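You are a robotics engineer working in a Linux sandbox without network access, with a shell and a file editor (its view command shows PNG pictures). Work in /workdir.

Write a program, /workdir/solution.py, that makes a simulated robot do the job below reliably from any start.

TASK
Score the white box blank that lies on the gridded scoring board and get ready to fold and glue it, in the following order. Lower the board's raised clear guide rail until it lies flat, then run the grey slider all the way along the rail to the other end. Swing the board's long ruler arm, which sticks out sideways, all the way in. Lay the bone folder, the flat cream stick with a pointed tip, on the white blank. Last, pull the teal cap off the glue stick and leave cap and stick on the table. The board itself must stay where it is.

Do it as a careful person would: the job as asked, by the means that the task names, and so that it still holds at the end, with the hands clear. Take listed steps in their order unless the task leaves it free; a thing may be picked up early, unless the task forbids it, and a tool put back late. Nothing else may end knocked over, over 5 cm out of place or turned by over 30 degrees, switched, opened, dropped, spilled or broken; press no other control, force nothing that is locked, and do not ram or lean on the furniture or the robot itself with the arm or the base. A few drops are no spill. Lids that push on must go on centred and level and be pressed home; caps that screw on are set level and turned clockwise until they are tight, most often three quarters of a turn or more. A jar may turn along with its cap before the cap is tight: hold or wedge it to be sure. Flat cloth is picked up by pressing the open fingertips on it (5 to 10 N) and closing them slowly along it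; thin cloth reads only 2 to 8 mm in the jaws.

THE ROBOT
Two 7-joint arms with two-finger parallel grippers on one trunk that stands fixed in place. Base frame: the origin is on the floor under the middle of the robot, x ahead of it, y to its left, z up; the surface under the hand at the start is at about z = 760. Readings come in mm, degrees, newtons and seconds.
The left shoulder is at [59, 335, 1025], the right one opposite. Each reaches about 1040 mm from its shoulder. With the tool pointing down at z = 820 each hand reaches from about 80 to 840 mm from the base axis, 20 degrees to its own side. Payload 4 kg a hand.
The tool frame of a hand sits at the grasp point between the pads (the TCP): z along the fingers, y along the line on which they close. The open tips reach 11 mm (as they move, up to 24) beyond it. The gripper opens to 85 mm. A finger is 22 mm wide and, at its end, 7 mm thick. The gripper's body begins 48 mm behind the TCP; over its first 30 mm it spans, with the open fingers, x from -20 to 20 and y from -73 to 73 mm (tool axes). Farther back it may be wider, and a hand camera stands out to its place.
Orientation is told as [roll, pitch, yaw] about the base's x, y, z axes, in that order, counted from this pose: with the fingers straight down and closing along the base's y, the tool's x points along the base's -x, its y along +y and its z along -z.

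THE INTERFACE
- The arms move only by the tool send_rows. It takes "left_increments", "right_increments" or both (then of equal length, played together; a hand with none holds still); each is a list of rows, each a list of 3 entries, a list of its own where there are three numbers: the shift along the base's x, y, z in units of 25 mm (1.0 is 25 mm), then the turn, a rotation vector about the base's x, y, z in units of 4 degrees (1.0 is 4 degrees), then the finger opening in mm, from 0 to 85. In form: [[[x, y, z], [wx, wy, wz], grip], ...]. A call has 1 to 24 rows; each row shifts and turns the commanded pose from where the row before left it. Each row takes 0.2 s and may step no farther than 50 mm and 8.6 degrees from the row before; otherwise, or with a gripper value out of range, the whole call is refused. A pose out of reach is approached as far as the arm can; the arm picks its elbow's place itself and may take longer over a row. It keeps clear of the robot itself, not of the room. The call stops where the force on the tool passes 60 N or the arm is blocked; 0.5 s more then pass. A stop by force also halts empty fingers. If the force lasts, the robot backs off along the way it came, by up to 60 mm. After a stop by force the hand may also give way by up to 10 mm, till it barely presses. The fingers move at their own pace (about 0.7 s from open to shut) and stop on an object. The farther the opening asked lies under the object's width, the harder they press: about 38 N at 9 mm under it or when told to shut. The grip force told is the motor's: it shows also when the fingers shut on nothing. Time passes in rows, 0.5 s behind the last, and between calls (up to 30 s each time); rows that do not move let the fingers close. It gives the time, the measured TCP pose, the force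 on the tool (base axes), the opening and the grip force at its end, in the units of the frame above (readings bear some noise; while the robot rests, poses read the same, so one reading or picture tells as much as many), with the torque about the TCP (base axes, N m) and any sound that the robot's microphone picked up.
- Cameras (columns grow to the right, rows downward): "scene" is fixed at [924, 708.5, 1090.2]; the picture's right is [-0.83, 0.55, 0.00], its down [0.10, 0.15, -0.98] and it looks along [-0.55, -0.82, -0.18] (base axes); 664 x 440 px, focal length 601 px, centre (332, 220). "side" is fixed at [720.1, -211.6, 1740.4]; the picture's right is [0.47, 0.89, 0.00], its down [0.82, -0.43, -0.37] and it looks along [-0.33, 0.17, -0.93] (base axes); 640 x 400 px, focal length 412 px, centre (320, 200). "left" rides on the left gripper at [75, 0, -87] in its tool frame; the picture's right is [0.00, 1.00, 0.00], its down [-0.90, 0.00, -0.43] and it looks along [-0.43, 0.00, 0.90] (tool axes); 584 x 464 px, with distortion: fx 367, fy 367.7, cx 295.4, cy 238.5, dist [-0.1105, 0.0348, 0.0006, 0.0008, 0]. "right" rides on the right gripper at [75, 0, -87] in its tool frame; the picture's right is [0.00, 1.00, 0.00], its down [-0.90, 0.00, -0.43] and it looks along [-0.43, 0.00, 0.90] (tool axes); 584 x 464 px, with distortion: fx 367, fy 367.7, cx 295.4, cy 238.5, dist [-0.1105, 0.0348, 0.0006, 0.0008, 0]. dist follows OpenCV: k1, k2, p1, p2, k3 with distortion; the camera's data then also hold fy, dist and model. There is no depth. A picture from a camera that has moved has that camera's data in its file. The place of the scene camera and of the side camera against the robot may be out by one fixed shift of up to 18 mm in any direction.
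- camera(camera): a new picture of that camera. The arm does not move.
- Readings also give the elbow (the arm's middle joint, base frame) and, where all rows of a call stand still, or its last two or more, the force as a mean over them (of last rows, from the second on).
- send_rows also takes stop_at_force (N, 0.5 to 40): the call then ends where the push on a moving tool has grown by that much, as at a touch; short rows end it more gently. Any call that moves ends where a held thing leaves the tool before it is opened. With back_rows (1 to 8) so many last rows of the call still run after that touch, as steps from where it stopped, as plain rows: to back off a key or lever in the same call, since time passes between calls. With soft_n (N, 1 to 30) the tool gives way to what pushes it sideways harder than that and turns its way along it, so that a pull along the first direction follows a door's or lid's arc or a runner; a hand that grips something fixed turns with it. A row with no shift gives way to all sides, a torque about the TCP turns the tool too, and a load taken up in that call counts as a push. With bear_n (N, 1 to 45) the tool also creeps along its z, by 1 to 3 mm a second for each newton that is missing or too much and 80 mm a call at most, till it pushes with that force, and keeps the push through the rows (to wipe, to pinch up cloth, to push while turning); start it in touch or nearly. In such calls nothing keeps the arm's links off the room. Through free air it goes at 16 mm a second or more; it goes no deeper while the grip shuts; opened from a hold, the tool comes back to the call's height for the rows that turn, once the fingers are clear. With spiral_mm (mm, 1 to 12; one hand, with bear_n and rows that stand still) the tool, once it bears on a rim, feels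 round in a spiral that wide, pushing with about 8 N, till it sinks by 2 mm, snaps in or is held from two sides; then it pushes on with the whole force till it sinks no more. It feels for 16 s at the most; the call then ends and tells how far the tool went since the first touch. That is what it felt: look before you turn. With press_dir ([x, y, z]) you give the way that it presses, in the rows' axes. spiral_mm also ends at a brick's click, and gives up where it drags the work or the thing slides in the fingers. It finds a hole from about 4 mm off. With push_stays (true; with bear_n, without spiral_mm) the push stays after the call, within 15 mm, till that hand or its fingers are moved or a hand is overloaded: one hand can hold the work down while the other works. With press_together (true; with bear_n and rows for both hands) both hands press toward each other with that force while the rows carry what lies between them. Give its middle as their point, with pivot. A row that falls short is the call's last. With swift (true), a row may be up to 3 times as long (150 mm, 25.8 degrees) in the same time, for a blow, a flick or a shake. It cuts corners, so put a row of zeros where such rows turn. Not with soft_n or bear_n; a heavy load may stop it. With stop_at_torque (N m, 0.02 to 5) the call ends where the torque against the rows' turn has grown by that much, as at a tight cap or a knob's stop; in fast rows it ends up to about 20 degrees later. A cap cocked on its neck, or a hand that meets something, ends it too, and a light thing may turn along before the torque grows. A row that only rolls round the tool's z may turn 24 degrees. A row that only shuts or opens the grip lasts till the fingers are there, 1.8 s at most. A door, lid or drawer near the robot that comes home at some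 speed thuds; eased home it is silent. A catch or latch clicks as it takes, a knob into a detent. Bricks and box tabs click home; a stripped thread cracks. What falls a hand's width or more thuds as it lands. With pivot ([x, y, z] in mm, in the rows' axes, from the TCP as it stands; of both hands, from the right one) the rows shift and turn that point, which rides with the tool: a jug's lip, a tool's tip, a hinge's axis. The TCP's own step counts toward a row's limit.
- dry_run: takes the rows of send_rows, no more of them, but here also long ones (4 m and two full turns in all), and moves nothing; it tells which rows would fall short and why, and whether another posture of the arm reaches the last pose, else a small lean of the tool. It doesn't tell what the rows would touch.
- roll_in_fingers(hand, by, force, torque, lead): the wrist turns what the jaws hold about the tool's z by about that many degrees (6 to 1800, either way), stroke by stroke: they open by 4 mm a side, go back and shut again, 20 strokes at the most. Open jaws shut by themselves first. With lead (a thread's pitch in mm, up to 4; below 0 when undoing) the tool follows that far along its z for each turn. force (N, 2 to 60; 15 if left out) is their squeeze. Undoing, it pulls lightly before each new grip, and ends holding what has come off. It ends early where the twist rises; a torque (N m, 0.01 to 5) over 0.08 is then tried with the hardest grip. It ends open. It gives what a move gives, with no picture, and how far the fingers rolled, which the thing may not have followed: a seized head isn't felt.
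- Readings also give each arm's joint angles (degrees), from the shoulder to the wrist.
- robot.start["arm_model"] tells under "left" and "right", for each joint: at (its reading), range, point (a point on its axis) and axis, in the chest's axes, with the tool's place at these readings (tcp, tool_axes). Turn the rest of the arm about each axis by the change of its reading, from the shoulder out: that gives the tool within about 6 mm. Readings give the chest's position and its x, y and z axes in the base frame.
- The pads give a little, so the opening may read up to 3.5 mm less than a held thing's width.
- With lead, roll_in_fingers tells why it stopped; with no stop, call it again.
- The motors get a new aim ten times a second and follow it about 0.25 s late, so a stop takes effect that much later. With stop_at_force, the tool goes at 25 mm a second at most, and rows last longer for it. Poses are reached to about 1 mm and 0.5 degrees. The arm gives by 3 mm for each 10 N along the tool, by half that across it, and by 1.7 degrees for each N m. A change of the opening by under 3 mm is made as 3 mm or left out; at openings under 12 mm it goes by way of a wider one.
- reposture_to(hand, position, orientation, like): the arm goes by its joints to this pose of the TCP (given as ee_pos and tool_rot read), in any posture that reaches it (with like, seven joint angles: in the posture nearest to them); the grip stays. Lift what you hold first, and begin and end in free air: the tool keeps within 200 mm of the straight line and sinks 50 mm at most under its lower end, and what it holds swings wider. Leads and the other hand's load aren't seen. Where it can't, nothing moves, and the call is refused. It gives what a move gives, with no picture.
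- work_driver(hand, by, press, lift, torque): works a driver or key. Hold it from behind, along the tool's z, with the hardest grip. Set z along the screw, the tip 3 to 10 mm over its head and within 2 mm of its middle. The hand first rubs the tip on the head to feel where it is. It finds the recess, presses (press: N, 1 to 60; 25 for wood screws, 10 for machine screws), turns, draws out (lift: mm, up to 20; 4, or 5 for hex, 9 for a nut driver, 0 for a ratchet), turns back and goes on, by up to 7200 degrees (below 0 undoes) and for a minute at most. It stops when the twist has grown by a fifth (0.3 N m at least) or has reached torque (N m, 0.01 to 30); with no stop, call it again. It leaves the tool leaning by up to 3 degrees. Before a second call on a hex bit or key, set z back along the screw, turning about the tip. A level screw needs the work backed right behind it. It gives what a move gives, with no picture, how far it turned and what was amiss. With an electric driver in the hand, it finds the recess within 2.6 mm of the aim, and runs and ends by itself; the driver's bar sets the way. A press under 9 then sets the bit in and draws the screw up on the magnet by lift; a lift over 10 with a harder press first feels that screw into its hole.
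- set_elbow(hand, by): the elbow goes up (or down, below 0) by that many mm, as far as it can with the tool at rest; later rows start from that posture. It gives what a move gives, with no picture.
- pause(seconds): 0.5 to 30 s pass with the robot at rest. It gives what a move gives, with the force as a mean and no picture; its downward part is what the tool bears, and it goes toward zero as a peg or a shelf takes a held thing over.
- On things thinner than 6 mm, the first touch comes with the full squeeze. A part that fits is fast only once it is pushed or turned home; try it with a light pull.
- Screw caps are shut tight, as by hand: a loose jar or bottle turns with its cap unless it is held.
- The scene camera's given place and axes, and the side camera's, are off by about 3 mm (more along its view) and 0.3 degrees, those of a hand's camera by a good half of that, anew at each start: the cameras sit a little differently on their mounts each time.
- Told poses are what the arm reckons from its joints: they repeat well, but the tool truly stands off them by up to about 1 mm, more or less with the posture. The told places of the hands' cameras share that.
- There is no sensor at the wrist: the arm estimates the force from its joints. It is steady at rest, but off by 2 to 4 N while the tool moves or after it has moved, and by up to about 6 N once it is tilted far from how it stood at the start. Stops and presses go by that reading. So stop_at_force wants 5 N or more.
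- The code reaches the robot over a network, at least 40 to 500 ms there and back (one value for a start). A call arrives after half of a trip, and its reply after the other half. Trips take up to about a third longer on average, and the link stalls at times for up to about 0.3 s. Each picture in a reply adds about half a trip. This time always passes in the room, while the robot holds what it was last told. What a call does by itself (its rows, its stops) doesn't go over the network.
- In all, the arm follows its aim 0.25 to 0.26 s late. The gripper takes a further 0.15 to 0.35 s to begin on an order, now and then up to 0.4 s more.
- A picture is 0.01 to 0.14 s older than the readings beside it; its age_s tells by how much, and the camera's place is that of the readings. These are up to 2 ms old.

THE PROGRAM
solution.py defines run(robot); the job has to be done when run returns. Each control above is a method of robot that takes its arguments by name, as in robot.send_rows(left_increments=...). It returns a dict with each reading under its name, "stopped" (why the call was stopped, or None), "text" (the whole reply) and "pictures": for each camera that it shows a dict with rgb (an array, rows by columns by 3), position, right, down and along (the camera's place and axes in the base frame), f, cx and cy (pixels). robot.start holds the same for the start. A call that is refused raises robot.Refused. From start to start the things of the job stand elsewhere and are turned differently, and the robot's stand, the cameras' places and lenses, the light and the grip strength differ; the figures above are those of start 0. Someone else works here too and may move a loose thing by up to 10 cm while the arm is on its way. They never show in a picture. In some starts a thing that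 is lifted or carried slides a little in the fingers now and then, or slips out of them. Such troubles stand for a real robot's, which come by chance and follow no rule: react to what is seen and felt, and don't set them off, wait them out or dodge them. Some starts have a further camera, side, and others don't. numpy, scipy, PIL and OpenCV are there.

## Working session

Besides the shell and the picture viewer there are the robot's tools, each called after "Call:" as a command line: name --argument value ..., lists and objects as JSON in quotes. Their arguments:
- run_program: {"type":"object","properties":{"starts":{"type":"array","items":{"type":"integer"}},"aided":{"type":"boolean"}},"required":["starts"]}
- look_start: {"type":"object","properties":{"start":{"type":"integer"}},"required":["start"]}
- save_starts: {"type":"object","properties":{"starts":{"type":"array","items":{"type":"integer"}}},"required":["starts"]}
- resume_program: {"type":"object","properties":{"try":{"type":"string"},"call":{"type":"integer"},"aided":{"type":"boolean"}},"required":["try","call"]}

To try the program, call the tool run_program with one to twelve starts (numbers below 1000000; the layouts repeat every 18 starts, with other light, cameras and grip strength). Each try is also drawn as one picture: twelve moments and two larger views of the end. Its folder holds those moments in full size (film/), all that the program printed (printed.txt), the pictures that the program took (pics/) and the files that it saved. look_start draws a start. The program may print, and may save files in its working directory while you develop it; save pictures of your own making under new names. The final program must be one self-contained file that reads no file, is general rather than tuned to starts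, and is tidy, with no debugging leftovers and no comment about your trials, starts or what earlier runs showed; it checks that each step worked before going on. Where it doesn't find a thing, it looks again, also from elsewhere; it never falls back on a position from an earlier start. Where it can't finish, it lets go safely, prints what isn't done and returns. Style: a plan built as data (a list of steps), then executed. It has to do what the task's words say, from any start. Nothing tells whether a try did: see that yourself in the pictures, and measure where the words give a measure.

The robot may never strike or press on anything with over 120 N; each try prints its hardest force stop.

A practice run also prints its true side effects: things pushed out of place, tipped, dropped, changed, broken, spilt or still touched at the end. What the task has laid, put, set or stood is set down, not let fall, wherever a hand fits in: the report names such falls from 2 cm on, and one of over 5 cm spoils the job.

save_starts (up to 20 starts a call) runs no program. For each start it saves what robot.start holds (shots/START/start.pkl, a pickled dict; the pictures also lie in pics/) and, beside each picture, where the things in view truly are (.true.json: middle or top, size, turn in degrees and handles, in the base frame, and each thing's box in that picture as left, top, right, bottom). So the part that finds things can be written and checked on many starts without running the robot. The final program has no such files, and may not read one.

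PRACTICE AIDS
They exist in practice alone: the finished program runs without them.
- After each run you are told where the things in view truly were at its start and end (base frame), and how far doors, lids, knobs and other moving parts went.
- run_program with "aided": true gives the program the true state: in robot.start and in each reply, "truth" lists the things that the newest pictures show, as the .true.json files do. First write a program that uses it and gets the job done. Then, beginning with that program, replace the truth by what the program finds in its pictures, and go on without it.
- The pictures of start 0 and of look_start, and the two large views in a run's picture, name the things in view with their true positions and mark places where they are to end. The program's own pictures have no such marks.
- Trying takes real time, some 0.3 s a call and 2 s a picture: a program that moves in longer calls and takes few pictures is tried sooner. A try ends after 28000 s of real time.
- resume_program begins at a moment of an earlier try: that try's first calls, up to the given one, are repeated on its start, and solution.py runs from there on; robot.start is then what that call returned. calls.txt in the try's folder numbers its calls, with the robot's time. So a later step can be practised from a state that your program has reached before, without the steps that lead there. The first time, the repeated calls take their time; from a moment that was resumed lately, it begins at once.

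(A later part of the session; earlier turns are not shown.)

Call:
run_program --starts '[7016,7048,7070,7024,7038,7042,9001,9002,9003,9005,9006,9017]'

```text
start 7016: the program ran to its end; ended at 260 s after 123 calls; force stops 0; side effects: none; picture: runs/052_start7016/film.png
truly, at the start (base frame, mm): clear guide rail middle [552.0, 165.0, 813.0], turned to 91.0 degrees (shut 0.0, open 92.0); scoring slider middle [708.0, 170.0, 823.0], slid to 0.0 (shut 0.0, open 305.0); swing-out ruler middle [404.0, -145.0, 773.0], turned to 0.0 degrees (shut 88.0, open 0.0); bone folder middle [537.0, -314.0, 763.0], turned 112.0 degrees; white box blank middle [560.0, 70.0, 779.0], its own corners [[451.0, 128.0, 779.0], [453.0, 7.0, 779.0], [669.0, 12.0, 779.0], [667.0, 132.0, 779.0]], 100% lying open; glue stick middle [485.0, 330.0, 801.0], turned -90.0 degrees; glue stick cap middle [485.0, 330.0, 839.0], turned -90.0 degrees; scoring board middle [550.0, 50.0, 774.0], turned -90.0 degrees; grid sheet middle [748.0, 1.0, 760.0], its own corners [[608.0, 217.0, 760.0], [608.0, -215.0, 760.0], [888.0, -215.0, 760.0], [888.0, 217.0, 760.0]], 100% lying open; folded paper slip middle [767.0, -301.0, 769.0], its own corners [[724.0, -282.0, 762.0], [759.0, -348.0, 762.0], [761.0, -347.0, 763.0], [726.0, -281.0, 763.0]], 52% lying open; folded scrap paper middle [763.0, -312.0, 763.0], its own corners [[704.0, -289.0, 760.0], [756.0, -375.0, 760.0], [756.0, -374.0, 761.0], [705.0, -289.0, 761.0]], 51% lying open; paper offcut middle [755.0, -321.0, 760.0], its own corners [[691.0, -316.0, 760.0], [729.0, -380.0, 760.0], [819.0, -326.0, 760.0], [781.0, -262.0, 760.0]], 100% lying open; pulpboard coaster middle [635.0, -440.0, 761.0], turned -88.0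 degrees; scoring button middle [708.0, 177.0, 822.0], slid to -0.0 (shut 0.0, open 2.0); rubber stamp middle [722.0, -455.0, 773.0], turned -81.0 degrees
truly, at the end (base frame, mm): clear guide rail middle [550.0, 137.0, 782.0], turned to -0.0 degrees (shut 0.0, open 92.0); scoring slider middle [402.0, 128.0, 787.0], slid to 305.0 (shut 0.0, open 305.0); swing-out ruler middle [491.0, -63.0, 773.0], turned to 88.0 degrees (shut 88.0, open 0.0); bone folder middle [557.0, 61.0, 782.0], turned -178.0 degrees; white box blank middle [559.0, 70.0, 779.0], its own corners [[449.0, 128.0, 779.0], [452.0, 7.0, 779.0], [668.0, 12.0, 779.0], [665.0, 133.0, 779.0]], 100% lying open; glue stick middle [486.0, 329.0, 801.0], turned -91.0 degrees; glue stick cap middle [541.0, 374.0, 773.0], turned -90.0 degrees; pulpboard coaster middle [635.0, -440.0, 761.0], turned -88.0 degrees; note card middle [632.0, -585.0, 760.0], its own corners [[597.0, -520.0, 760.0], [590.0, -647.0, 760.0], [667.0, -651.0, 760.0], [673.0, -524.0, 760.0]], 100% lying open; scoring button middle [402.0, 128.0, 795.0], slid to -0.0 (shut 0.0, open 2.0); rubber stamp middle [722.0, -455.0, 773.0], turned -81.0 degrees; rubber stamp middle [707.0, -538.0, 773.0], turned -111.0 degrees; orange box blank middle [715.0, 385.0, 760.0], its own corners [[610.0, 451.0, 761.0], [604.0, 330.0, 761.0], [820.0, 319.0, 761.0], [826.0, 439.0, 761.0]], 100% lying open; scored card base middle [710.0, 545.0, 760.0], its own corners [[600.0, 611.0, 761.0], [605.0, 471.0, 761.0], [820.0, 479.0, 761.0], [816.0, 618.0, 761.0]], 100% lying open; paper offcut middle [755.0, -321.0, 760.0], its own corners [[691.0, -316.0, 760.0], [729.0, -380.0, 760.0], [819.0, -326.0, 760.0], [781.0, -262.0, 760.0]], 100% lying open;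 rubber stamp middle [728.0, -635.0, 773.0], turned -62.0 degrees
truly, parts that move: clear guide rail turns from 0 (shut) to 92 (open) degrees: 91 at the start, -0 to 91 on the way, -0 at the end; scoring slider slides from 0 (shut) to 305 (open) mm: 0 at the start, 0 to 305 on the way, 305 at the end; swing-out ruler turns from 88 (shut) to 0 (open) degrees: 0 at the start, 0 to 88 on the way, 88 at the end; scoring button slides from 0 (shut) to 2 (open) mm: -0 at the start, -0 to -0 on the way, -0 at the end; punch lever turns from 0 (shut) to 8 (open) degrees: -0 at the start, -0 to -0 on the way, -0 at the end; orange ink pad lid turns from 0 (shut) to 150 (open) degrees: -0 at the start, -0 to -0 on the way, -0 at the end; punch ram slides from 0 (shut) to 11 (open) mm: -0 at the start, -0 to -0 on the way, -0 at the end
Done: bring the arms into their working posture
Done: find the scoring board
Done: lower the guide rail
Done: run the slider to the other end
Done: clear the ruler's way
Done: swing the ruler half way in
Done: see that the ruler's way is still clear
Done: swing the ruler all the way in
Done: lay the bone folder on the blank
Done: pull the cap off the glue stick
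Done: leave the cap standing on the table
Done: take the hands away

start 7048: the program ran to its end; ended at 226 s after 105 calls; force stops 0; side effects: none; picture: runs/052_start7048/film.png
truly, at the start (base frame, mm): clear guide rail middle [552.0, 115.0, 813.0], turned to 91.0 degrees (shut 0.0, open 92.0); scoring slider middle [708.0, 120.0, 823.0], slid to 0.0 (shut 0.0, open 305.0); swing-out ruler middle [404.0, -195.0, 773.0], turned to 0.0 degrees (shut 88.0, open 0.0); bone folder middle [500.0, -399.0, 763.0], turned 73.0 degrees; white box blank middle [560.0, 20.0, 779.0], its own corners [[451.0, 78.0, 779.0], [453.0, -43.0, 779.0], [669.0, -38.0, 779.0], [667.0, 82.0, 779.0]], 100% lying open; glue stick middle [485.0, 280.0, 801.0], turned -90.0 degrees; glue stick cap middle [485.0, 280.0, 839.0], turned -90.0 degrees; scoring button middle [708.0, 127.0, 822.0], slid to -0.0 (shut 0.0, open 2.0); scoring board middle [550.0, 0.0, 774.0], turned -90.0 degrees; orange box blank middle [715.0, 335.0, 760.0], its own corners [[610.0, 401.0, 761.0], [604.0, 280.0, 761.0], [820.0, 269.0, 761.0], [826.0, 389.0, 761.0]], 100% lying open; scored card base middle [710.0, 495.0, 760.0], its own corners [[600.0, 561.0, 761.0], [605.0, 421.0, 761.0], [820.0, 429.0, 761.0], [816.0, 568.0, 761.0]], 100% lying open
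truly, at the end (base frame, mm): clear guide rail middle [552.0, 87.0, 783.0], turned to -0.0 degrees (shut 0.0, open 92.0); scoring slider middle [403.0, 78.0, 787.0], slid to 305.0 (shut 0.0, open 305.0); swing-out ruler middle [492.0, -113.0, 773.0], turned to 88.0 degrees (shut 88.0, open 0.0); bone folder middle [563.0, 12.0, 782.0], turned 1.0 degrees; white box blank middle [560.0, 20.0, 779.0], its own corners [[451.0, 78.0, 779.0], [453.0, -43.0, 779.0], [669.0, -38.0, 779.0], [667.0, 82.0, 779.0]], 100% lying open; glue stick middle [486.0, 279.0, 801.0], turned -90.0 degrees; glue stick cap middle [542.0, 318.0, 773.0], turned -90.0 degrees; pulpboard coaster middle [635.0, -490.0, 761.0], turned -88.0 degrees; note card middle [632.0, -635.0, 760.0], its own corners [[597.0, -570.0, 760.0], [590.0, -697.0, 760.0], [667.0, -701.0, 760.0], [673.0, -574.0, 760.0]], 100% lying open; scored card base middle [710.0, 495.0, 760.0], its own corners [[600.0, 561.0, 761.0], [605.0, 421.0, 761.0], [820.0, 429.0, 761.0], [816.0, 568.0, 761.0]], 100% lying open; rubber stamp middle [722.0, -505.0, 773.0], turned -81.0 degrees; orange box blank middle [715.0, 335.0, 760.0], its own corners [[610.0, 401.0, 761.0], [604.0, 280.0, 761.0], [820.0, 269.0, 761.0], [826.0, 389.0, 761.0]], 100% lying open; rubber stamp middle [707.0, -588.0, 773.0], turned -111.0 degrees; scoring button middle [403.0, 78.0, 795.0], slid to -0.0 (shut 0.0, open 2.0); paper offcut middle [755.0, -371.0, 760.0], its own corners [[691.0, -366.0, 760.0], [729.0, -430.0, 760.0], [819.0, -376.0, 760.0], [781.0, -312.0, 760.0]], 100% lying open; folded scrap paper middle [763.0, -362.0, 763.0], its own corners [[704.0, -339.0, 760.0], [756.0, -425.0, 760.0], [756.0, -424.0, 761.0], [705.0, -339.0, 761.0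]], 51% lying open
truly, parts that move: clear guide rail turns from 0 (shut) to 92 (open) degrees: 91 at the start, -0 to 91 on the way, -0 at the end; scoring slider slides from 0 (shut) to 305 (open) mm: 0 at the start, 0 to 305 on the way, 305 at the end; swing-out ruler turns from 88 (shut) to 0 (open) degrees: 0 at the start, 0 to 88 on the way, 88 at the end; scoring button slides from 0 (shut) to 2 (open) mm: -0 at the start, -0 to -0 on the way, -0 at the end; orange ink pad lid turns from 0 (shut) to 150 (open) degrees: -0 at the start, -0 to -0 on the way, -0 at the end; punch ram slides from 0 (shut) to 11 (open) mm: -0 at the start, -0 to -0 on the way, -0 at the end; punch lever turns from 0 (shut) to 8 (open) degrees: -0 at the start, -0 to -0 on the way, -0 at the end
Done: bring the arms into their working posture
Done: find the scoring board
Done: lower the guide rail
Done: run the slider to the other end
Done: clear the ruler's way
Done: swing the ruler half way in
Done: see that the ruler's way is still clear
Done: swing the ruler all the way in
Done: lay the bone folder on the blank
Done: pull the cap off the glue stick
Done: leave the cap standing on the table
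Done: take the hands away

start 7070: the program ran to its end; ended at 229 s after 106 calls; force stops 0; side effects: none; picture: runs/052_start7070/film.png
truly, at the start (base frame, mm): clear guide rail middle [552.0, 165.0, 813.0], turned to 91.0 degrees (shut 0.0, open 92.0); scoring slider middle [708.0, 170.0, 823.0], slid to 0.0 (shut 0.0, open 305.0); swing-out ruler middle [404.0, -145.0, 773.0], turned to 0.0 degrees (shut 88.0, open 0.0); bone folder middle [537.0, -314.0, 763.0], turned 112.0 degrees; white box blank middle [560.0, 70.0, 779.0], its own corners [[451.0, 128.0, 779.0], [453.0, 7.0, 779.0], [669.0, 12.0, 779.0], [667.0, 132.0, 779.0]], 100% lying open; glue stick middle [485.0, 330.0, 801.0], turned -90.0 degrees; glue stick cap middle [485.0, 330.0, 839.0], turned -90.0 degrees; scoring board middle [550.0, 50.0, 774.0], turned -90.0 degrees; scoring button middle [708.0, 177.0, 822.0], slid to -0.0 (shut 0.0, open 2.0)
truly, at the end (base frame, mm): clear guide rail middle [552.0, 137.0, 783.0], turned to -0.0 degrees (shut 0.0, open 92.0); scoring slider middle [404.0, 128.0, 787.0], slid to 303.9 (shut 0.0, open 305.0); swing-out ruler middle [492.0, -63.0, 773.0], turned to 88.0 degrees (shut 88.0, open 0.0); bone folder middle [562.0, 65.0, 782.0], turned -179.0 degrees; white box blank middle [560.0, 70.0, 779.0], its own corners [[451.0, 128.0, 779.0], [453.0, 8.0, 779.0], [669.0, 11.0, 779.0], [667.0, 132.0, 779.0]], 100% lying open; glue stick middle [486.0, 328.0, 801.0], turned -91.0 degrees; glue stick cap middle [542.0, 371.0, 773.0], turned -91.0 degrees; pulpboard coaster middle [635.0, -440.0, 761.0], turned -88.0 degrees; note card middle [632.0, -585.0, 760.0], its own corners [[597.0, -520.0, 760.0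], [590.0, -647.0, 760.0], [667.0, -651.0, 760.0], [673.0, -524.0, 760.0]], 100% lying open; scoring button middle [404.0, 128.0, 795.0], slid to -0.0 (shut 0.0, open 2.0); rubber stamp middle [722.0, -455.0, 773.0], turned -81.0 degrees; rubber stamp middle [707.0, -538.0, 773.0], turned -111.0 degrees; orange box blank middle [715.0, 385.0, 760.0], its own corners [[610.0, 451.0, 761.0], [604.0, 330.0, 761.0], [820.0, 319.0, 761.0], [826.0, 439.0, 761.0]], 100% lying open; scored card base middle [710.0, 545.0, 760.0], its own corners [[600.0, 611.0, 761.0], [605.0, 471.0, 761.0], [820.0, 479.0, 761.0], [816.0, 618.0, 761.0]], 100% lying open; paper offcut middle [755.0, -321.0, 760.0], its own corners [[691.0, -316.0, 760.0], [729.0, -380.0, 760.0], [819.0, -326.0, 760.0], [781.0, -262.0, 760.0]], 100% lying open; rubber stamp middle [728.0, -635.0, 773.0], turned -62.0 degrees
truly, parts that move: clear guide rail turns from 0 (shut) to 92 (open) degrees: 91 at the start, -0 to 91 on the way, -0 at the end; scoring slider slides from 0 (shut) to 305 (open) mm: 0 at the start, 0 to 303.9 on the way, 303.9 at the end; swing-out ruler turns from 88 (shut) to 0 (open) degrees: 0 at the start, 0 to 88 on the way, 88 at the end; scoring button slides from 0 (shut) to 2 (open) mm: -0 at the start, -0 to -0 on the way, -0 at the end; punch lever turns from 0 (shut) to 8 (open) degrees: -0 at the start, -0 to -0 on the way, -0 at the end; orange ink pad lid turns from 0 (shut) to 150 (open) degrees: -0 at the start, -0 to -0 on the way, -0 at the end; punch ram slides from 0 (shut) to 11 (open) mm: -0 at the start, -0 to -0 on the way, -0 at the end
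Done: bring the arms into their working posture
Done: find the scoring board
Done: lower the guide rail
Done: run the slider to the other end
Done: clear the ruler's way
Done: swing the ruler half way in
Done: see that the ruler's way is still clear
Done: swing the ruler all the way in
Done: lay the bone folder on the blank
Done: pull the cap off the glue stick
Done: leave the cap standing on the table
Done: take the hands away

start 7024: the program ran to its end; ended at 282 s after 135 calls; force stops 0; side effects: none; picture: runs/052_start7024/film.png
truly, at the start (base frame, mm): clear guide rail middle [602.0, 115.0, 813.0], turned to 91.0 degrees (shut 0.0, open 92.0); scoring slider middle [758.0, 120.0, 823.0], slid to 0.0 (shut 0.0, open 305.0); swing-out ruler middle [454.0, -195.0, 773.0], turned to 0.0 degrees (shut 88.0, open 0.0); bone folder middle [569.0, -247.0, 763.0], turned -47.0 degrees; white box blank middle [610.0, 20.0, 779.0], its own corners [[501.0, 78.0, 779.0], [503.0, -43.0, 779.0], [719.0, -38.0, 779.0], [717.0, 82.0, 779.0]], 100% lying open; glue stick middle [535.0, 280.0, 801.0], turned -90.0 degrees; glue stick cap middle [535.0, 280.0, 839.0], turned -90.0 degrees; scoring board middle [600.0, 0.0, 774.0], turned -90.0 degrees; scoring button middle [758.0, 127.0, 822.0], slid to -0.0 (shut 0.0, open 2.0); pulpboard coaster middle [685.0, -490.0, 761.0], turned -88.0 degrees; orange box blank middle [765.0, 335.0, 760.0], its own corners [[660.0, 401.0, 761.0], [654.0, 280.0, 761.0], [870.0, 269.0, 761.0], [876.0, 389.0, 761.0]], 100% lying open; folded paper slip middle [817.0, -351.0, 769.0], its own corners [[774.0, -332.0, 762.0], [809.0, -398.0, 762.0], [811.0, -397.0, 763.0], [776.0, -331.0, 763.0]], 52%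 lying open; paper offcut middle [805.0, -371.0, 760.0], its own corners [[741.0, -366.0, 760.0], [779.0, -430.0, 760.0], [869.0, -376.0, 760.0], [831.0, -312.0, 760.0]], 100% lying open; folded scrap paper middle [813.0, -362.0, 763.0], its own corners [[754.0, -339.0, 760.0], [806.0, -425.0, 760.0], [806.0, -424.0, 761.0], [755.0, -339.0, 761.0]], 51% lying open
truly, at the end (base frame, mm): clear guide rail middle [602.0, 87.0, 783.0], turned to -0.0 degrees (shut 0.0, open 92.0); scoring slider middle [453.0, 78.0, 787.0], slid to 305.0 (shut 0.0, open 305.0); swing-out ruler middle [542.0, -113.0, 773.0], turned to 88.0 degrees (shut 88.0, open 0.0); bone folder middle [612.0, 12.0, 782.0], turned 1.0 degrees; white box blank middle [610.0, 20.0, 779.0], its own corners [[501.0, 79.0, 779.0], [503.0, -42.0, 779.0], [719.0, -38.0, 779.0], [717.0, 83.0, 779.0]], 100% lying open; glue stick middle [535.0, 280.0, 801.0], turned -90.0 degrees; glue stick cap middle [594.0, 318.0, 773.0], turned -90.0 degrees; pulpboard coaster middle [685.0, -490.0, 761.0], turned -88.0 degrees; scoring button middle [453.0, 78.0, 795.0], slid to -0.0 (shut 0.0, open 2.0); note card middle [682.0, -635.0, 760.0], its own corners [[647.0, -570.0, 760.0], [640.0, -697.0, 760.0], [717.0, -701.0, 760.0], [723.0, -574.0, 760.0]], 100% lying open; scored card base middle [760.0, 495.0, 760.0], its own corners [[650.0, 561.0, 761.0], [655.0, 421.0, 761.0], [870.0, 429.0, 761.0], [866.0, 568.0, 761.0]], 100% lying open; rubber stamp middle [772.0, -505.0, 773.0], turned -81.0 degrees; orange box blank middle [765.0, 335.0, 760.0], its own corners [[660.0, 401.0, 761.0], [654.0, 280.0, 761.0], [870.0, 269.0, 761.0], [876.0, 389.0, 761.0]], 100% lying open; rubber stamp middle [757.0, -588.0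, 773.0], turned -111.0 degrees
truly, parts that move: clear guide rail turns from 0 (shut) to 92 (open) degrees: 91 at the start, -0 to 91 on the way, -0 at the end; scoring slider slides from 0 (shut) to 305 (open) mm: 0 at the start, 0 to 305 on the way, 305 at the end; swing-out ruler turns from 88 (shut) to 0 (open) degrees: 0 at the start, 0 to 88 on the way, 88 at the end; scoring button slides from 0 (shut) to 2 (open) mm: -0 at the start, -0 to -0 on the way, -0 at the end; punch ram slides from 0 (shut) to 11 (open) mm: -0 at the start, -0 to -0 on the way, -0 at the end; punch lever turns from 0 (shut) to 8 (open) degrees: -0 at the start, -0 to -0 on the way, -0 at the end; orange ink pad lid turns from 0 (shut) to 150 (open) degrees: -0 at the start, -0 to -0 on the way, -0 at the end
Done: bring the arms into their working posture
Done: find the scoring board
Done: lower the guide rail
Done: run the slider to the other end
Done: clear the ruler's way
Done: swing the ruler half way in
Done: see that the ruler's way is still clear
Done: swing the ruler all the way in
Done: lay the bone folder on the blank
Done: pull the cap off the glue stick
Done: leave the cap standing on the table
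Done: take the hands away

start 7038: the program ran to its end; ended at 278 s after 127 calls; force stops 0; side effects: none; picture: runs/052_start7038/film.png
truly, at the start (base frame, mm): clear guide rail middle [552.0, 115.0, 813.0], turned to 91.0 degrees (shut 0.0, open 92.0); scoring slider middle [708.0, 120.0, 823.0], slid to 0.0 (shut 0.0, open 305.0); swing-out ruler middle [404.0, -195.0, 773.0], turned to 0.0 degrees (shut 88.0, open 0.0); bone folder middle [494.0, -271.0, 763.0], turned -17.0 degrees; white box blank middle [560.0, 20.0, 779.0], its own corners [[451.0, 78.0, 779.0], [453.0, -43.0, 779.0], [669.0, -38.0, 779.0], [667.0, 82.0, 779.0]], 100% lying open; glue stick middle [485.0, 280.0, 801.0], turned -90.0 degrees; glue stick cap middle [485.0, 280.0, 839.0], turned -90.0 degrees; scoring button middle [708.0, 127.0, 822.0], slid to -0.0 (shut 0.0, open 2.0); scoring board middle [550.0, 0.0, 774.0], turned -90.0 degrees; orange box blank middle [715.0, 335.0, 760.0], its own corners [[610.0, 401.0, 761.0], [604.0, 280.0, 761.0], [820.0, 269.0, 761.0], [826.0, 389.0, 761.0]], 100% lying open
truly, at the end (base frame, mm): clear guide rail middle [552.0, 87.0, 783.0], turned to -0.0 degrees (shut 0.0, open 92.0); scoring slider middle [404.0, 78.0, 787.0], slid to 304.5 (shut 0.0, open 305.0); swing-out ruler middle [492.0, -113.0, 773.0], turned to 88.0 degrees (shut 88.0, open 0.0); bone folder middle [559.0, 12.0, 782.0], turned 1.0 degrees; white box blank middle [559.0, 21.0, 779.0], its own corners [[450.0, 78.0, 779.0], [453.0, -43.0, 779.0], [669.0, -36.0, 779.0], [665.0, 84.0, 779.0]], 100% lying open; glue stick middle [486.0, 279.0, 801.0], turned -90.0 degrees; glue stick cap middle [542.0, 320.0, 773.0], turned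 -91.0 degrees; pulpboard coaster middle [635.0, -490.0, 761.0], turned -88.0 degrees; note card middle [632.0, -635.0, 760.0], its own corners [[597.0, -570.0, 760.0], [590.0, -697.0, 760.0], [667.0, -701.0, 760.0], [673.0, -574.0, 760.0]], 100% lying open; scored card base middle [710.0, 495.0, 760.0], its own corners [[600.0, 561.0, 761.0], [605.0, 421.0, 761.0], [820.0, 429.0, 761.0], [816.0, 568.0, 761.0]], 100% lying open; rubber stamp middle [722.0, -505.0, 773.0], turned -81.0 degrees; orange box blank middle [715.0, 335.0, 760.0], its own corners [[610.0, 401.0, 761.0], [604.0, 280.0, 761.0], [820.0, 269.0, 761.0], [826.0, 389.0, 761.0]], 100% lying open; rubber stamp middle [707.0, -588.0, 773.0], turned -111.0 degrees; scoring button middle [404.0, 78.0, 795.0], slid to -0.0 (shut 0.0, open 2.0); paper offcut middle [755.0, -371.0, 760.0], its own corners [[691.0, -366.0, 760.0], [729.0, -430.0, 760.0], [819.0, -376.0, 760.0], [781.0, -312.0, 760.0]], 100% lying open; folded scrap paper middle [763.0, -362.0, 763.0], its own corners [[704.0, -339.0, 760.0], [756.0, -425.0, 760.0], [756.0, -424.0, 761.0], [705.0, -339.0, 761.0]], 51% lying open
truly, parts that move: clear guide rail turns from 0 (shut) to 92 (open) degrees: 91 at the start, -0 to 91 on the way, -0 at the end; scoring slider slides from 0 (shut) to 305 (open) mm: 0 at the start, 0 to 304.5 on the way, 304.5 at the end; swing-out ruler turns from 88 (shut) to 0 (open) degrees: 0 at the start, 0 to 88 on the way, 88 at the end; scoring button slides from 0 (shut) to 2 (open) mm: -0 at the start, -0 to -0 on the way, -0 at the end; punch ram slides from 0 (shut) to 11 (open) mm: -0 at the start, -0 to -0 on the way, -0 at the end; orange ink pad lid turns from 0 (shut) to 150 (open) degrees: -0 at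 the start, -0 to -0 on the way, -0 at the end; punch lever turns from 0 (shut) to 8 (open) degrees: -0 at the start, -0 to -0 on the way, -0 at the end
Done: bring the arms into their working posture
Done: find the scoring board
Done: lower the guide rail
Done: run the slider to the other end
Done: clear the ruler's way
Done: swing the ruler half way in
Done: see that the ruler's way is still clear
Done: swing the ruler all the way in
Done: lay the bone folder on the blank
Done: pull the cap off the glue stick
Done: leave the cap standing on the table
Done: take the hands away

start 7042: the program ran to its end; ended at 283 s after 143 calls; force stops 0; side effects: none; picture: runs/052_start7042/film.png
truly, at the start (base frame, mm): clear guide rail middle [602.0, 115.0, 813.0], turned to 91.0 degrees (shut 0.0, open 92.0); scoring slider middle [758.0, 120.0, 823.0], slid to 0.0 (shut 0.0, open 305.0); swing-out ruler middle [454.0, -195.0, 773.0], turned to 0.0 degrees (shut 88.0, open 0.0); bone folder middle [569.0, -247.0, 763.0], turned -47.0 degrees; white box blank middle [610.0, 20.0, 779.0], its own corners [[501.0, 78.0, 779.0], [503.0, -42.0, 779.0], [719.0, -38.0, 779.0], [717.0, 83.0, 779.0]], 100% lying open; glue stick middle [535.0, 280.0, 801.0], turned -90.0 degrees; glue stick cap middle [535.0, 280.0, 839.0], turned -90.0 degrees; scoring board middle [600.0, 0.0, 774.0], turned -90.0 degrees; scoring button middle [758.0, 128.0, 822.0], slid to -0.0 (shut 0.0, open 2.0); orange box blank middle [765.0, 335.0, 760.0], its own corners [[660.0, 401.0, 761.0], [654.0, 280.0, 761.0], [870.0, 269.0, 761.0], [876.0, 390.0, 761.0]], 100% lying open
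truly, at the end (base frame, mm): clear guide rail middle [602.0, 88.0, 782.0], turned to -0.0 degrees (shut 0.0, open 92.0); scoring slider middle [454.0, 78.0, 787.0], slid to 304.7 (shut 0.0, open 305.0); swing-out ruler middle [542.0, -113.0, 773.0], turned to 87.8 degrees (shut 88.0, open 0.0); bone folder middle [609.0, 11.0, 782.0], turned 1.0 degrees; white box blank middle [610.0, 20.0, 779.0], its own corners [[501.0, 78.0, 779.0], [503.0, -42.0, 779.0], [719.0, -38.0, 779.0], [717.0, 83.0, 779.0]], 100% lying open; glue stick middle [536.0, 279.0, 801.0], turned -89.0 degrees; glue stick cap middle [595.0, 317.0, 773.0], turned -90.0 degrees; pulpboard coaster middle [685.0, -490.0, 761.0], turned -88.0 degrees; scoring button middle [454.0, 78.0, 795.0], slid to -0.0 (shut 0.0, open 2.0); note card middle [682.0, -635.0, 760.0], its own corners [[647.0, -570.0, 760.0], [641.0, -696.0, 760.0], [717.0, -700.0, 760.0], [723.0, -574.0, 760.0]], 100% lying open; scored card base middle [760.0, 495.0, 760.0], its own corners [[650.0, 561.0, 761.0], [655.0, 421.0, 761.0], [870.0, 429.0, 761.0], [865.0, 569.0, 761.0]], 100% lying open; orange box blank middle [765.0, 335.0, 760.0], its own corners [[660.0, 401.0, 761.0], [654.0, 280.0, 761.0], [870.0, 269.0, 761.0], [876.0, 390.0, 761.0]], 100% lying open; rubber stamp middle [757.0, -588.0, 773.0], turned -111.0 degrees
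truly, parts that move: clear guide rail turns from 0 (shut) to 92 (open) degrees: 91 at the start, -0 to 91 on the way, -0 at the end; scoring slider slides from 0 (shut) to 305 (open) mm: 0 at the start, 0 to 304.7 on the way, 304.7 at the end; swing-out ruler turns from 88 (shut) to 0 (open) degrees: 0 at the start, 0 to 88 on the way, 87.8 at the end; scoring button slides from 0 (shut) to 2 (open) mm: -0 at the start, -0 to -0 on the way, -0 at the end; punch ram slides from 0 (shut) to 11 (open) mm: -0 at the start, -0 to -0 on the way, -0 at the end; punch lever turns from 0 (shut) to 8 (open) degrees: -0 at the start, -0 to -0 on the way, -0 at the end; orange ink pad lid turns from 0 (shut) to 150 (open) degrees: -0 at the start, -0 to -0 on the way, -0 at the end
Done: bring the arms into their working posture
Done: find the scoring board
Done: lower the guide rail
Done: run the slider to the other end
Done: clear the ruler's way
Done: swing the ruler half way in
Done: see that the ruler's way is still clear
Done: swing the ruler all the way in
Done: lay the bone folder on the blank
Done: pull the cap off the glue stick
Done: leave the cap standing on the table
Done: take the hands away

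start 9001: the program ran to its end; ended at 246 s after 121 calls; force stops 0; side effects: none; picture: runs/052_start9001/film.png
truly, at the start (base frame, mm): clear guide rail middle [552.0, 115.0, 813.0], turned to 91.0 degrees (shut 0.0, open 92.0); scoring slider middle [708.0, 120.0, 823.0], slid to 0.0 (shut 0.0, open 305.0); swing-out ruler middle [404.0, -195.0, 773.0], turned to 0.0 degrees (shut 88.0, open 0.0); bone folder middle [570.0, -363.0, 763.0], turned 63.0 degrees; white box blank middle [560.0, 20.0, 779.0], its own corners [[451.0, 78.0, 779.0], [453.0, -43.0, 779.0], [669.0, -38.0, 779.0], [667.0, 82.0, 779.0]], 100% lying open; glue stick middle [485.0, 280.0, 801.0], turned -90.0 degrees; glue stick cap middle [485.0, 280.0, 839.0], turned -90.0 degrees; scoring board middle [550.0, 0.0, 774.0], turned -90.0 degrees; pulpboard coaster middle [635.0, -490.0, 761.0], turned -88.0 degrees; folded paper slip middle [767.0, -351.0, 769.0], its own corners [[724.0, -332.0, 762.0], [759.0, -398.0, 762.0], [761.0, -397.0, 763.0], [726.0, -331.0, 763.0]], 52% lying open; paper offcut middle [755.0, -371.0, 760.0], its own corners [[691.0, -366.0, 760.0], [729.0, -430.0, 760.0], [819.0, -376.0, 760.0], [781.0, -312.0, 760.0]], 100% lying open; folded scrap paper middle [763.0, -362.0, 763.0], its own corners [[704.0, -339.0, 760.0], [756.0, -425.0, 760.0], [756.0, -424.0, 761.0], [705.0, -339.0, 761.0]], 51% lying open; grid sheet middle [748.0, -49.0, 760.0], its own corners [[608.0, 167.0, 760.0], [608.0, -265.0, 760.0], [888.0, -265.0, 760.0], [888.0, 167.0, 760.0]], 100% lying open; scoring button middle [708.0, 127.0, 822.0], slid to -0.0 (shut 0.0, open 2.0); rubber stamp middle [722.0, -505.0, 773.0], turned -81.0 degrees
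truly, at the end (base frame, mm): clear guide rail middle [551.0, 87.0, 782.0], turned to -0.0 degrees (shut 0.0, open 92.0); scoring slider middle [403.0, 78.0, 787.0], slid to 305.0 (shut 0.0, open 305.0); swing-out ruler middle [492.0, -113.0, 773.0], turned to 87.9 degrees (shut 88.0, open 0.0); bone folder middle [563.0, 9.0, 782.0], turned 1.0 degrees; white box blank middle [559.0, 20.0, 779.0], its own corners [[449.0, 77.0, 779.0], [452.0, -43.0, 779.0], [668.0, -38.0, 779.0], [665.0, 83.0, 779.0]], 100% lying open; glue stick middle [486.0, 279.0, 801.0], turned -90.0 degrees; glue stick cap middle [542.0, 322.0, 773.0], turned -90.0 degrees; pulpboard coaster middle [635.0, -490.0, 761.0], turned -88.0 degrees; note card middle [632.0, -635.0, 760.0], its own corners [[597.0, -570.0, 760.0], [590.0, -697.0, 760.0], [667.0, -701.0, 760.0], [673.0, -574.0, 760.0]], 100% lying open; scored card base middle [710.0, 495.0, 760.0], its own corners [[600.0, 561.0, 761.0], [605.0, 421.0, 761.0], [820.0, 429.0, 761.0], [816.0, 568.0, 761.0]], 100% lying open; rubber stamp middle [722.0, -505.0, 773.0], turned -81.0 degrees; orange box blank middle [715.0, 335.0, 760.0], its own corners [[610.0, 401.0, 761.0], [604.0, 280.0, 761.0], [820.0, 269.0, 761.0], [826.0, 389.0, 761.0]], 100% lying open; rubber stamp middle [707.0, -588.0, 773.0], turned -111.0 degrees; scoring button middle [403.0, 78.0, 795.0], slid to -0.0 (shut 0.0, open 2.0); paper offcut middle [755.0, -371.0, 760.0], its own corners [[691.0, -366.0, 760.0], [729.0, -430.0, 760.0], [819.0, -376.0, 760.0], [781.0, -312.0, 760.0]], 100% lying open; folded scrap paper middle [763.0, -362.0, 763.0], its own corners [[704.0, -339.0, 760.0], [756.0, -425.0, 760.0], [756.0, -424.0, 761.0], [705.0, -339.0, 761.0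]], 51% lying open
truly, parts that move: clear guide rail turns from 0 (shut) to 92 (open) degrees: 91 at the start, -0 to 91 on the way, -0 at the end; scoring slider slides from 0 (shut) to 305 (open) mm: 0 at the start, 0 to 305 on the way, 305 at the end; swing-out ruler turns from 88 (shut) to 0 (open) degrees: 0 at the start, 0 to 88 on the way, 87.9 at the end; scoring button slides from 0 (shut) to 2 (open) mm: -0 at the start, -0 to -0 on the way, -0 at the end; punch ram slides from 0 (shut) to 11 (open) mm: -0 at the start, -0 to -0 on the way, -0 at the end; punch lever turns from 0 (shut) to 8 (open) degrees: -0 at the start, -0 to -0 on the way, -0 at the end; orange ink pad lid turns from 0 (shut) to 150 (open) degrees: -0 at the start, -0 to -0 on the way, -0 at the end
Done: bring the arms into their working posture
Done: find the scoring board
Done: lower the guide rail
Done: run the slider to the other end
Done: clear the ruler's way
Done: swing the ruler half way in
Done: see that the ruler's way is still clear
Done: swing the ruler all the way in
Done: lay the bone folder on the blank
Done: pull the cap off the glue stick
Done: leave the cap standing on the table
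Done: take the hands away

start 9002: the program ran to its end; ended at 266 s after 115 calls; force stops 0; side effects: none; picture: runs/052_start9002/film.png
truly, at the start (base frame, mm): clear guide rail middle [502.0, 115.0, 813.0], turned to 91.0 degrees (shut 0.0, open 92.0); scoring slider middle [658.0, 120.0, 823.0], slid to 0.0 (shut 0.0, open 305.0); swing-out ruler middle [354.0, -195.0, 773.0], turned to 0.0 degrees (shut 88.0, open 0.0); bone folder middle [419.0, -457.0, 763.0], turned -41.0 degrees; white box blank middle [510.0, 20.0, 779.0], its own corners [[401.0, 78.0, 779.0], [403.0, -42.0, 779.0], [619.0, -38.0, 779.0], [617.0, 83.0, 779.0]], 100% lying open; glue stick middle [435.0, 280.0, 801.0], turned -90.0 degrees; glue stick cap middle [435.0, 280.0, 839.0], turned -90.0 degrees; scoring board middle [500.0, 0.0, 774.0], turned -90.0 degrees; scoring button middle [658.0, 128.0, 822.0], slid to -0.0 (shut 0.0, open 2.0); orange box blank middle [665.0, 335.0, 760.0], its own corners [[560.0, 401.0, 761.0], [554.0, 280.0, 761.0], [770.0, 269.0, 761.0], [776.0, 390.0, 761.0]], 100% lying open; grid sheet middle [698.0, -49.0, 760.0], its own corners [[558.0, 167.0, 760.0], [558.0, -265.0, 760.0], [838.0, -265.0, 760.0], [838.0, 167.0, 760.0]], 100% lying open
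truly, at the end (base frame, mm): clear guide rail middle [501.0, 88.0, 782.0], turned to -0.0 degrees (shut 0.0, open 92.0); scoring slider middle [352.0, 78.0, 787.0], slid to 305.0 (shut 0.0, open 305.0); swing-out ruler middle [442.0, -112.0, 773.0], turned to 88.0 degrees (shut 88.0, open 0.0); bone folder middle [512.0, 13.0, 782.0], turned 1.0 degrees; white box blank middle [509.0, 20.0, 779.0], its own corners [[400.0, 78.0, 779.0], [402.0, -43.0, 779.0], [618.0, -38.0, 779.0], [616.0, 83.0, 779.0]], 100% lying open; glue stick middle [433.0, 283.0, 801.0], turned -90.0 degrees; glue stick cap middle [490.0, 325.0, 773.0], turned -90.0 degrees; pulpboard coaster middle [585.0, -490.0, 761.0], turned -88.0 degrees; scored card base middle [660.0, 495.0, 760.0], its own corners [[550.0, 561.0, 761.0], [555.0, 421.0, 761.0], [770.0, 429.0, 761.0], [765.0, 569.0, 761.0]], 100% lying open; rubber stamp middle [672.0, -505.0, 773.0], turned -81.0 degrees; orange box blank middle [665.0, 335.0, 760.0], its own corners [[560.0, 401.0, 761.0], [554.0, 280.0, 761.0], [770.0, 269.0, 761.0], [776.0, 390.0, 761.0]], 100% lying open; note card middle [582.0, -635.0, 760.0], its own corners [[547.0, -570.0, 760.0], [541.0, -696.0, 760.0], [617.0, -700.0, 760.0], [623.0, -574.0, 760.0]], 100% lying open; rubber stamp middle [657.0, -588.0, 773.0], turned -111.0 degrees; paper offcut middle [705.0, -371.0, 760.0], its own corners [[641.0, -366.0, 760.0], [679.0, -430.0, 760.0], [769.0, -376.0, 760.0], [731.0, -312.0, 760.0]], 100% lying open; folded scrap paper middle [714.0, -362.0, 763.0], its own corners [[654.0, -339.0, 760.0], [706.0, -425.0, 760.0], [706.0, -424.0, 761.0], [655.0, -339.0, 761.0]], 51% lying open; folded paper slip middle [717.0, -351.0, 769.0], its own corners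 [[674.0, -331.0, 762.0], [709.0, -398.0, 762.0], [711.0, -397.0, 763.0], [676.0, -331.0, 763.0]], 52% lying open
truly, parts that move: clear guide rail turns from 0 (shut) to 92 (open) degrees: 91 at the start, -0 to 91 on the way, -0 at the end; scoring slider slides from 0 (shut) to 305 (open) mm: 0 at the start, 0 to 305 on the way, 305 at the end; swing-out ruler turns from 88 (shut) to 0 (open) degrees: 0 at the start, 0 to 88 on the way, 88 at the end; scoring button slides from 0 (shut) to 2 (open) mm: -0 at the start, -0 to -0 on the way, -0 at the end; punch lever turns from 0 (shut) to 8 (open) degrees: -0 at the start, -0 to -0 on the way, -0 at the end; orange ink pad lid turns from 0 (shut) to 150 (open) degrees: -0 at the start, -0 to -0 on the way, -0 at the end; punch ram slides from 0 (shut) to 11 (open) mm: -0 at the start, -0 to -0 on the way, -0 at the end
Done: bring the arms into their working posture
Done: find the scoring board
Done: lower the guide rail
Done: run the slider to the other end
Done: clear the ruler's way
Done: swing the ruler half way in
Done: see that the ruler's way is still clear
Done: swing the ruler all the way in
Done: lay the bone folder on the blank
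Done: pull the cap off the glue stick
Done: leave the cap standing on the table
Done: take the hands away

start 9003: the program ran to its end; ended at 298 s after 139 calls; force stops 0; side effects: none; picture: runs/052_start9003/film.png
truly, at the start (base frame, mm): clear guide rail middle [502.0, 115.0, 813.0], turned to 91.0 degrees (shut 0.0, open 92.0); scoring slider middle [658.0, 120.0, 823.0], slid to 0.0 (shut 0.0, open 305.0); swing-out ruler middle [354.0, -195.0, 773.0], turned to 0.0 degrees (shut 88.0, open 0.0); bone folder middle [341.0, -400.0, 763.0], turned -169.0 degrees; white box blank middle [510.0, 20.0, 779.0], its own corners [[401.0, 78.0, 779.0], [403.0, -43.0, 779.0], [619.0, -38.0, 779.0], [617.0, 82.0, 779.0]], 100% lying open; glue stick middle [435.0, 280.0, 801.0], turned -90.0 degrees; glue stick cap middle [435.0, 280.0, 839.0], turned -90.0 degrees; scoring board middle [500.0, 0.0, 774.0], turned -90.0 degrees; scoring button middle [658.0, 127.0, 822.0], slid to -0.0 (shut 0.0, open 2.0); grid sheet middle [698.0, -49.0, 760.0], its own corners [[558.0, 167.0, 760.0], [558.0, -265.0, 760.0], [838.0, -265.0, 760.0], [838.0, 167.0, 760.0]], 100% lying open
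truly, at the end (base frame, mm): clear guide rail middle [502.0, 87.0, 783.0], turned to -0.0 degrees (shut 0.0, open 92.0); scoring slider middle [353.0, 78.0, 787.0], slid to 305.0 (shut 0.0, open 305.0); swing-out ruler middle [442.0, -113.0, 773.0], turned to 88.0 degrees (shut 88.0, open 0.0); bone folder middle [510.0, 12.0, 782.0], turned -179.0 degrees; white box blank middle [510.0, 20.0, 779.0], its own corners [[401.0, 78.0, 779.0], [403.0, -42.0, 779.0], [619.0, -38.0, 779.0], [617.0, 82.0, 779.0]], 100% lying open; glue stick middle [434.0, 281.0, 801.0], turned -90.0 degrees; glue stick cap middle [489.0, 324.0, 773.0], turned -90.0 degrees; pulpboard coaster middle [585.0, -490.0, 761.0], turned -88.0 degrees; scored card base middle [660.0, 495.0, 760.0], its own corners [[550.0, 561.0, 761.0], [555.0, 421.0, 761.0], [770.0, 429.0, 761.0], [766.0, 568.0, 761.0]], 100% lying open; rubber stamp middle [672.0, -505.0, 773.0], turned -81.0 degrees; note card middle [582.0, -635.0, 760.0], its own corners [[547.0, -570.0, 760.0], [540.0, -697.0, 760.0], [617.0, -701.0, 760.0], [623.0, -574.0, 760.0]], 100% lying open; orange box blank middle [665.0, 335.0, 760.0], its own corners [[560.0, 401.0, 761.0], [554.0, 280.0, 761.0], [770.0, 269.0, 761.0], [776.0, 389.0, 761.0]], 100% lying open; rubber stamp middle [657.0, -588.0, 773.0], turned -111.0 degrees; paper offcut middle [705.0, -371.0, 760.0], its own corners [[641.0, -366.0, 760.0], [679.0, -430.0, 760.0], [769.0, -376.0, 760.0], [731.0, -312.0, 760.0]], 100% lying open; folded scrap paper middle [713.0, -362.0, 763.0], its own corners [[654.0, -339.0, 760.0], [706.0, -425.0, 760.0], [706.0, -424.0, 761.0], [655.0, -339.0, 761.0]], 51% lying open; folded paper slip middle [717.0, -351.0, 769.0], its own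 corners [[674.0, -332.0, 762.0], [709.0, -398.0, 762.0], [711.0, -397.0, 763.0], [676.0, -331.0, 763.0]], 52% lying open
truly, parts that move: clear guide rail turns from 0 (shut) to 92 (open) degrees: 91 at the start, -0 to 91 on the way, -0 at the end; scoring slider slides from 0 (shut) to 305 (open) mm: 0 at the start, 0 to 305 on the way, 305 at the end; swing-out ruler turns from 88 (shut) to 0 (open) degrees: 0 at the start, 0 to 88 on the way, 88 at the end; scoring button slides from 0 (shut) to 2 (open) mm: -0 at the start, -0 to -0 on the way, -0 at the end; orange ink pad lid turns from 0 (shut) to 150 (open) degrees: -0 at the start, -0 to -0 on the way, -0 at the end; punch lever turns from 0 (shut) to 8 (open) degrees: -0 at the start, -0 to -0 on the way, -0 at the end; black ink pad lid turns from 0 (shut) to 150 (open) degrees: -0 at the start, -0 to -0 on the way, -0 at the end; punch ram slides from 0 (shut) to 11 (open) mm: -0 at the start, -0 to -0 on the way, -0 at the end
Done: bring the arms into their working posture
Done: find the scoring board
Done: lower the guide rail
Done: run the slider to the other end
Done: clear the ruler's way
Done: swing the ruler half way in
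Done: see that the ruler's way is still clear
Done: swing the ruler all the way in
lay the bone folder on the blank: the right hand did not get there: stopped in row 9 (right hand): the held thing left the tool; the commanded pose is now the measured one
Done: lay the bone folder on the blank
Done: pull the cap off the glue stick
Done: leave the cap standing on the table
Done: take the hands away

start 9005: the program ran to its end; ended at 251 s after 122 calls; force stops 0; side effects: none; picture: runs/052_start9005/film.png
truly, at the start (base frame, mm): clear guide rail middle [552.0, 65.0, 813.0], turned to 91.0 degrees (shut 0.0, open 92.0); scoring slider middle [708.0, 70.0, 823.0], slid to 0.0 (shut 0.0, open 305.0); swing-out ruler middle [404.0, -245.0, 773.0], turned to 0.0 degrees (shut 88.0, open 0.0); bone folder middle [544.0, -470.0, 763.0], turned 177.0 degrees; white box blank middle [560.0, -30.0, 779.0], its own corners [[451.0, 28.0, 779.0], [453.0, -93.0, 779.0], [669.0, -88.0, 779.0], [667.0, 32.0, 779.0]], 100% lying open; glue stick middle [485.0, 230.0, 801.0], turned -90.0 degrees; glue stick cap middle [485.0, 230.0, 839.0], turned -90.0 degrees; scoring board middle [550.0, -50.0, 774.0], turned -90.0 degrees; scoring button middle [708.0, 77.0, 822.0], slid to -0.0 (shut 0.0, open 2.0); orange box blank middle [715.0, 285.0, 760.0], its own corners [[610.0, 351.0, 761.0], [604.0, 230.0, 761.0], [820.0, 219.0, 761.0], [826.0, 339.0, 761.0]], 100% lying open
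truly, at the end (base frame, mm): clear guide rail middle [552.0, 37.0, 783.0], turned to -0.0 degrees (shut 0.0, open 92.0); scoring slider middle [403.0, 28.0, 787.0], slid to 305.0 (shut 0.0, open 305.0); swing-out ruler middle [492.0, -163.0, 773.0], turned to 88.0 degrees (shut 88.0, open 0.0); bone folder middle [561.0, -40.0, 782.0], turned -179.0 degrees; white box blank middle [560.0, -30.0, 779.0], its own corners [[450.0, 28.0, 779.0], [453.0, -93.0, 779.0], [669.0, -88.0, 779.0], [666.0, 32.0, 779.0]], 100% lying open; glue stick middle [485.0, 230.0, 801.0], turned -90.0 degrees; glue stick cap middle [543.0, 268.0, 773.0], turned -90.0 degrees; pulpboard coaster middle [635.0, -540.0, 761.0], turned -88.0 degrees; scored card base middle [710.0, 445.0, 760.0], its own corners [[600.0, 511.0, 761.0], [605.0, 371.0, 761.0], [820.0, 379.0, 761.0], [816.0, 518.0, 761.0]], 100% lying open; rubber stamp middle [722.0, -555.0, 773.0], turned -81.0 degrees; orange box blank middle [715.0, 285.0, 760.0], its own corners [[610.0, 351.0, 761.0], [604.0, 230.0, 761.0], [820.0, 219.0, 761.0], [826.0, 339.0, 761.0]], 100% lying open; note card middle [632.0, -685.0, 760.0], its own corners [[597.0, -620.0, 760.0], [590.0, -747.0, 760.0], [667.0, -751.0, 760.0], [673.0, -624.0, 760.0]], 100% lying open; paper offcut middle [755.0, -421.0, 760.0], its own corners [[691.0, -416.0, 760.0], [729.0, -480.0, 760.0], [819.0, -426.0, 760.0], [781.0, -362.0, 760.0]], 100% lying open; folded paper slip middle [767.0, -401.0, 769.0], its own corners [[724.0, -382.0, 762.0], [759.0, -448.0, 762.0], [761.0, -447.0, 763.0], [726.0, -381.0, 763.0]], 52% lying open; folded scrap paper middle [763.0, -412.0, 763.0], its own corners [[704.0, -389.0, 760.0], [756.0, -475.0, 760.0], [756.0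, -474.0, 761.0], [705.0, -389.0, 761.0]], 51% lying open; rubber stamp middle [707.0, -638.0, 773.0], turned -111.0 degrees
truly, parts that move: clear guide rail turns from 0 (shut) to 92 (open) degrees: 91 at the start, -0 to 91 on the way, -0 at the end; scoring slider slides from 0 (shut) to 305 (open) mm: 0 at the start, 0 to 305 on the way, 305 at the end; swing-out ruler turns from 88 (shut) to 0 (open) degrees: 0 at the start, 0 to 88 on the way, 88 at the end; scoring button slides from 0 (shut) to 2 (open) mm: -0 at the start, -0 to -0 on the way, -0 at the end; orange ink pad lid turns from 0 (shut) to 150 (open) degrees: -0 at the start, -0 to -0 on the way, -0 at the end; punch ram slides from 0 (shut) to 11 (open) mm: -0 at the start, -0 to -0 on the way, -0 at the end; punch lever turns from 0 (shut) to 8 (open) degrees: -0 at the start, -0 to -0 on the way, -0 at the end
Done: bring the arms into their working posture
Done: find the scoring board
Done: lower the guide rail
Done: run the slider to the other end
Done: clear the ruler's way
Done: swing the ruler half way in
Done: see that the ruler's way is still clear
Done: swing the ruler all the way in
Done: lay the bone folder on the blank
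Done: pull the cap off the glue stick
Done: leave the cap standing on the table
Done: take the hands away

start 9006: the program ran to its end; ended at 249 s after 114 calls; force stops 0; side effects: none; picture: runs/052_start9006/film.png
truly, at the start (base frame, mm): clear guide rail middle [502.0, 65.0, 813.0], turned to 91.0 degrees (shut 0.0, open 92.0); scoring slider middle [658.0, 70.0, 823.0], slid to 0.0 (shut 0.0, open 305.0); swing-out ruler middle [354.0, -245.0, 773.0], turned to 0.0 degrees (shut 88.0, open 0.0); bone folder middle [405.0, -411.0, 763.0], turned 17.0 degrees; white box blank middle [510.0, -30.0, 779.0], its own corners [[401.0, 28.0, 779.0], [403.0, -93.0, 779.0], [619.0, -88.0, 779.0], [617.0, 32.0, 779.0]], 100% lying open; glue stick middle [435.0, 230.0, 801.0], turned -90.0 degrees; glue stick cap middle [435.0, 230.0, 839.0], turned -90.0 degrees; scoring button middle [658.0, 77.0, 822.0], slid to -0.0 (shut 0.0, open 2.0); orange box blank middle [665.0, 285.0, 760.0], its own corners [[560.0, 351.0, 761.0], [554.0, 230.0, 761.0], [770.0, 219.0, 761.0], [776.0, 339.0, 761.0]], 100% lying open; scoring board middle [500.0, -50.0, 774.0], turned -90.0 degrees; scored card base middle [660.0, 445.0, 760.0], its own corners [[550.0, 511.0, 761.0], [555.0, 371.0, 761.0], [770.0, 379.0, 761.0], [766.0, 518.0, 761.0]], 100% lying open; folded paper slip middle [717.0, -401.0, 769.0], its own corners [[674.0, -382.0, 762.0], [709.0, -448.0, 762.0], [711.0, -447.0, 763.0], [676.0, -381.0, 763.0]], 52% lying open; pulpboard coaster middle [585.0, -540.0, 761.0], turned -88.0 degrees; paper offcut middle [705.0, -421.0, 760.0], its own corners [[641.0, -416.0, 760.0], [679.0, -480.0, 760.0], [769.0, -426.0, 760.0], [731.0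, -362.0, 760.0]], 100% lying open; folded scrap paper middle [713.0, -412.0, 763.0], its own corners [[654.0, -389.0, 760.0], [706.0, -475.0, 760.0], [706.0, -474.0, 761.0], [655.0, -389.0, 761.0]], 51% lying open; grid sheet middle [698.0, -99.0, 760.0], its own corners [[558.0, 117.0, 760.0], [558.0, -315.0, 760.0], [838.0, -315.0, 760.0], [838.0, 117.0, 760.0]], 100% lying open
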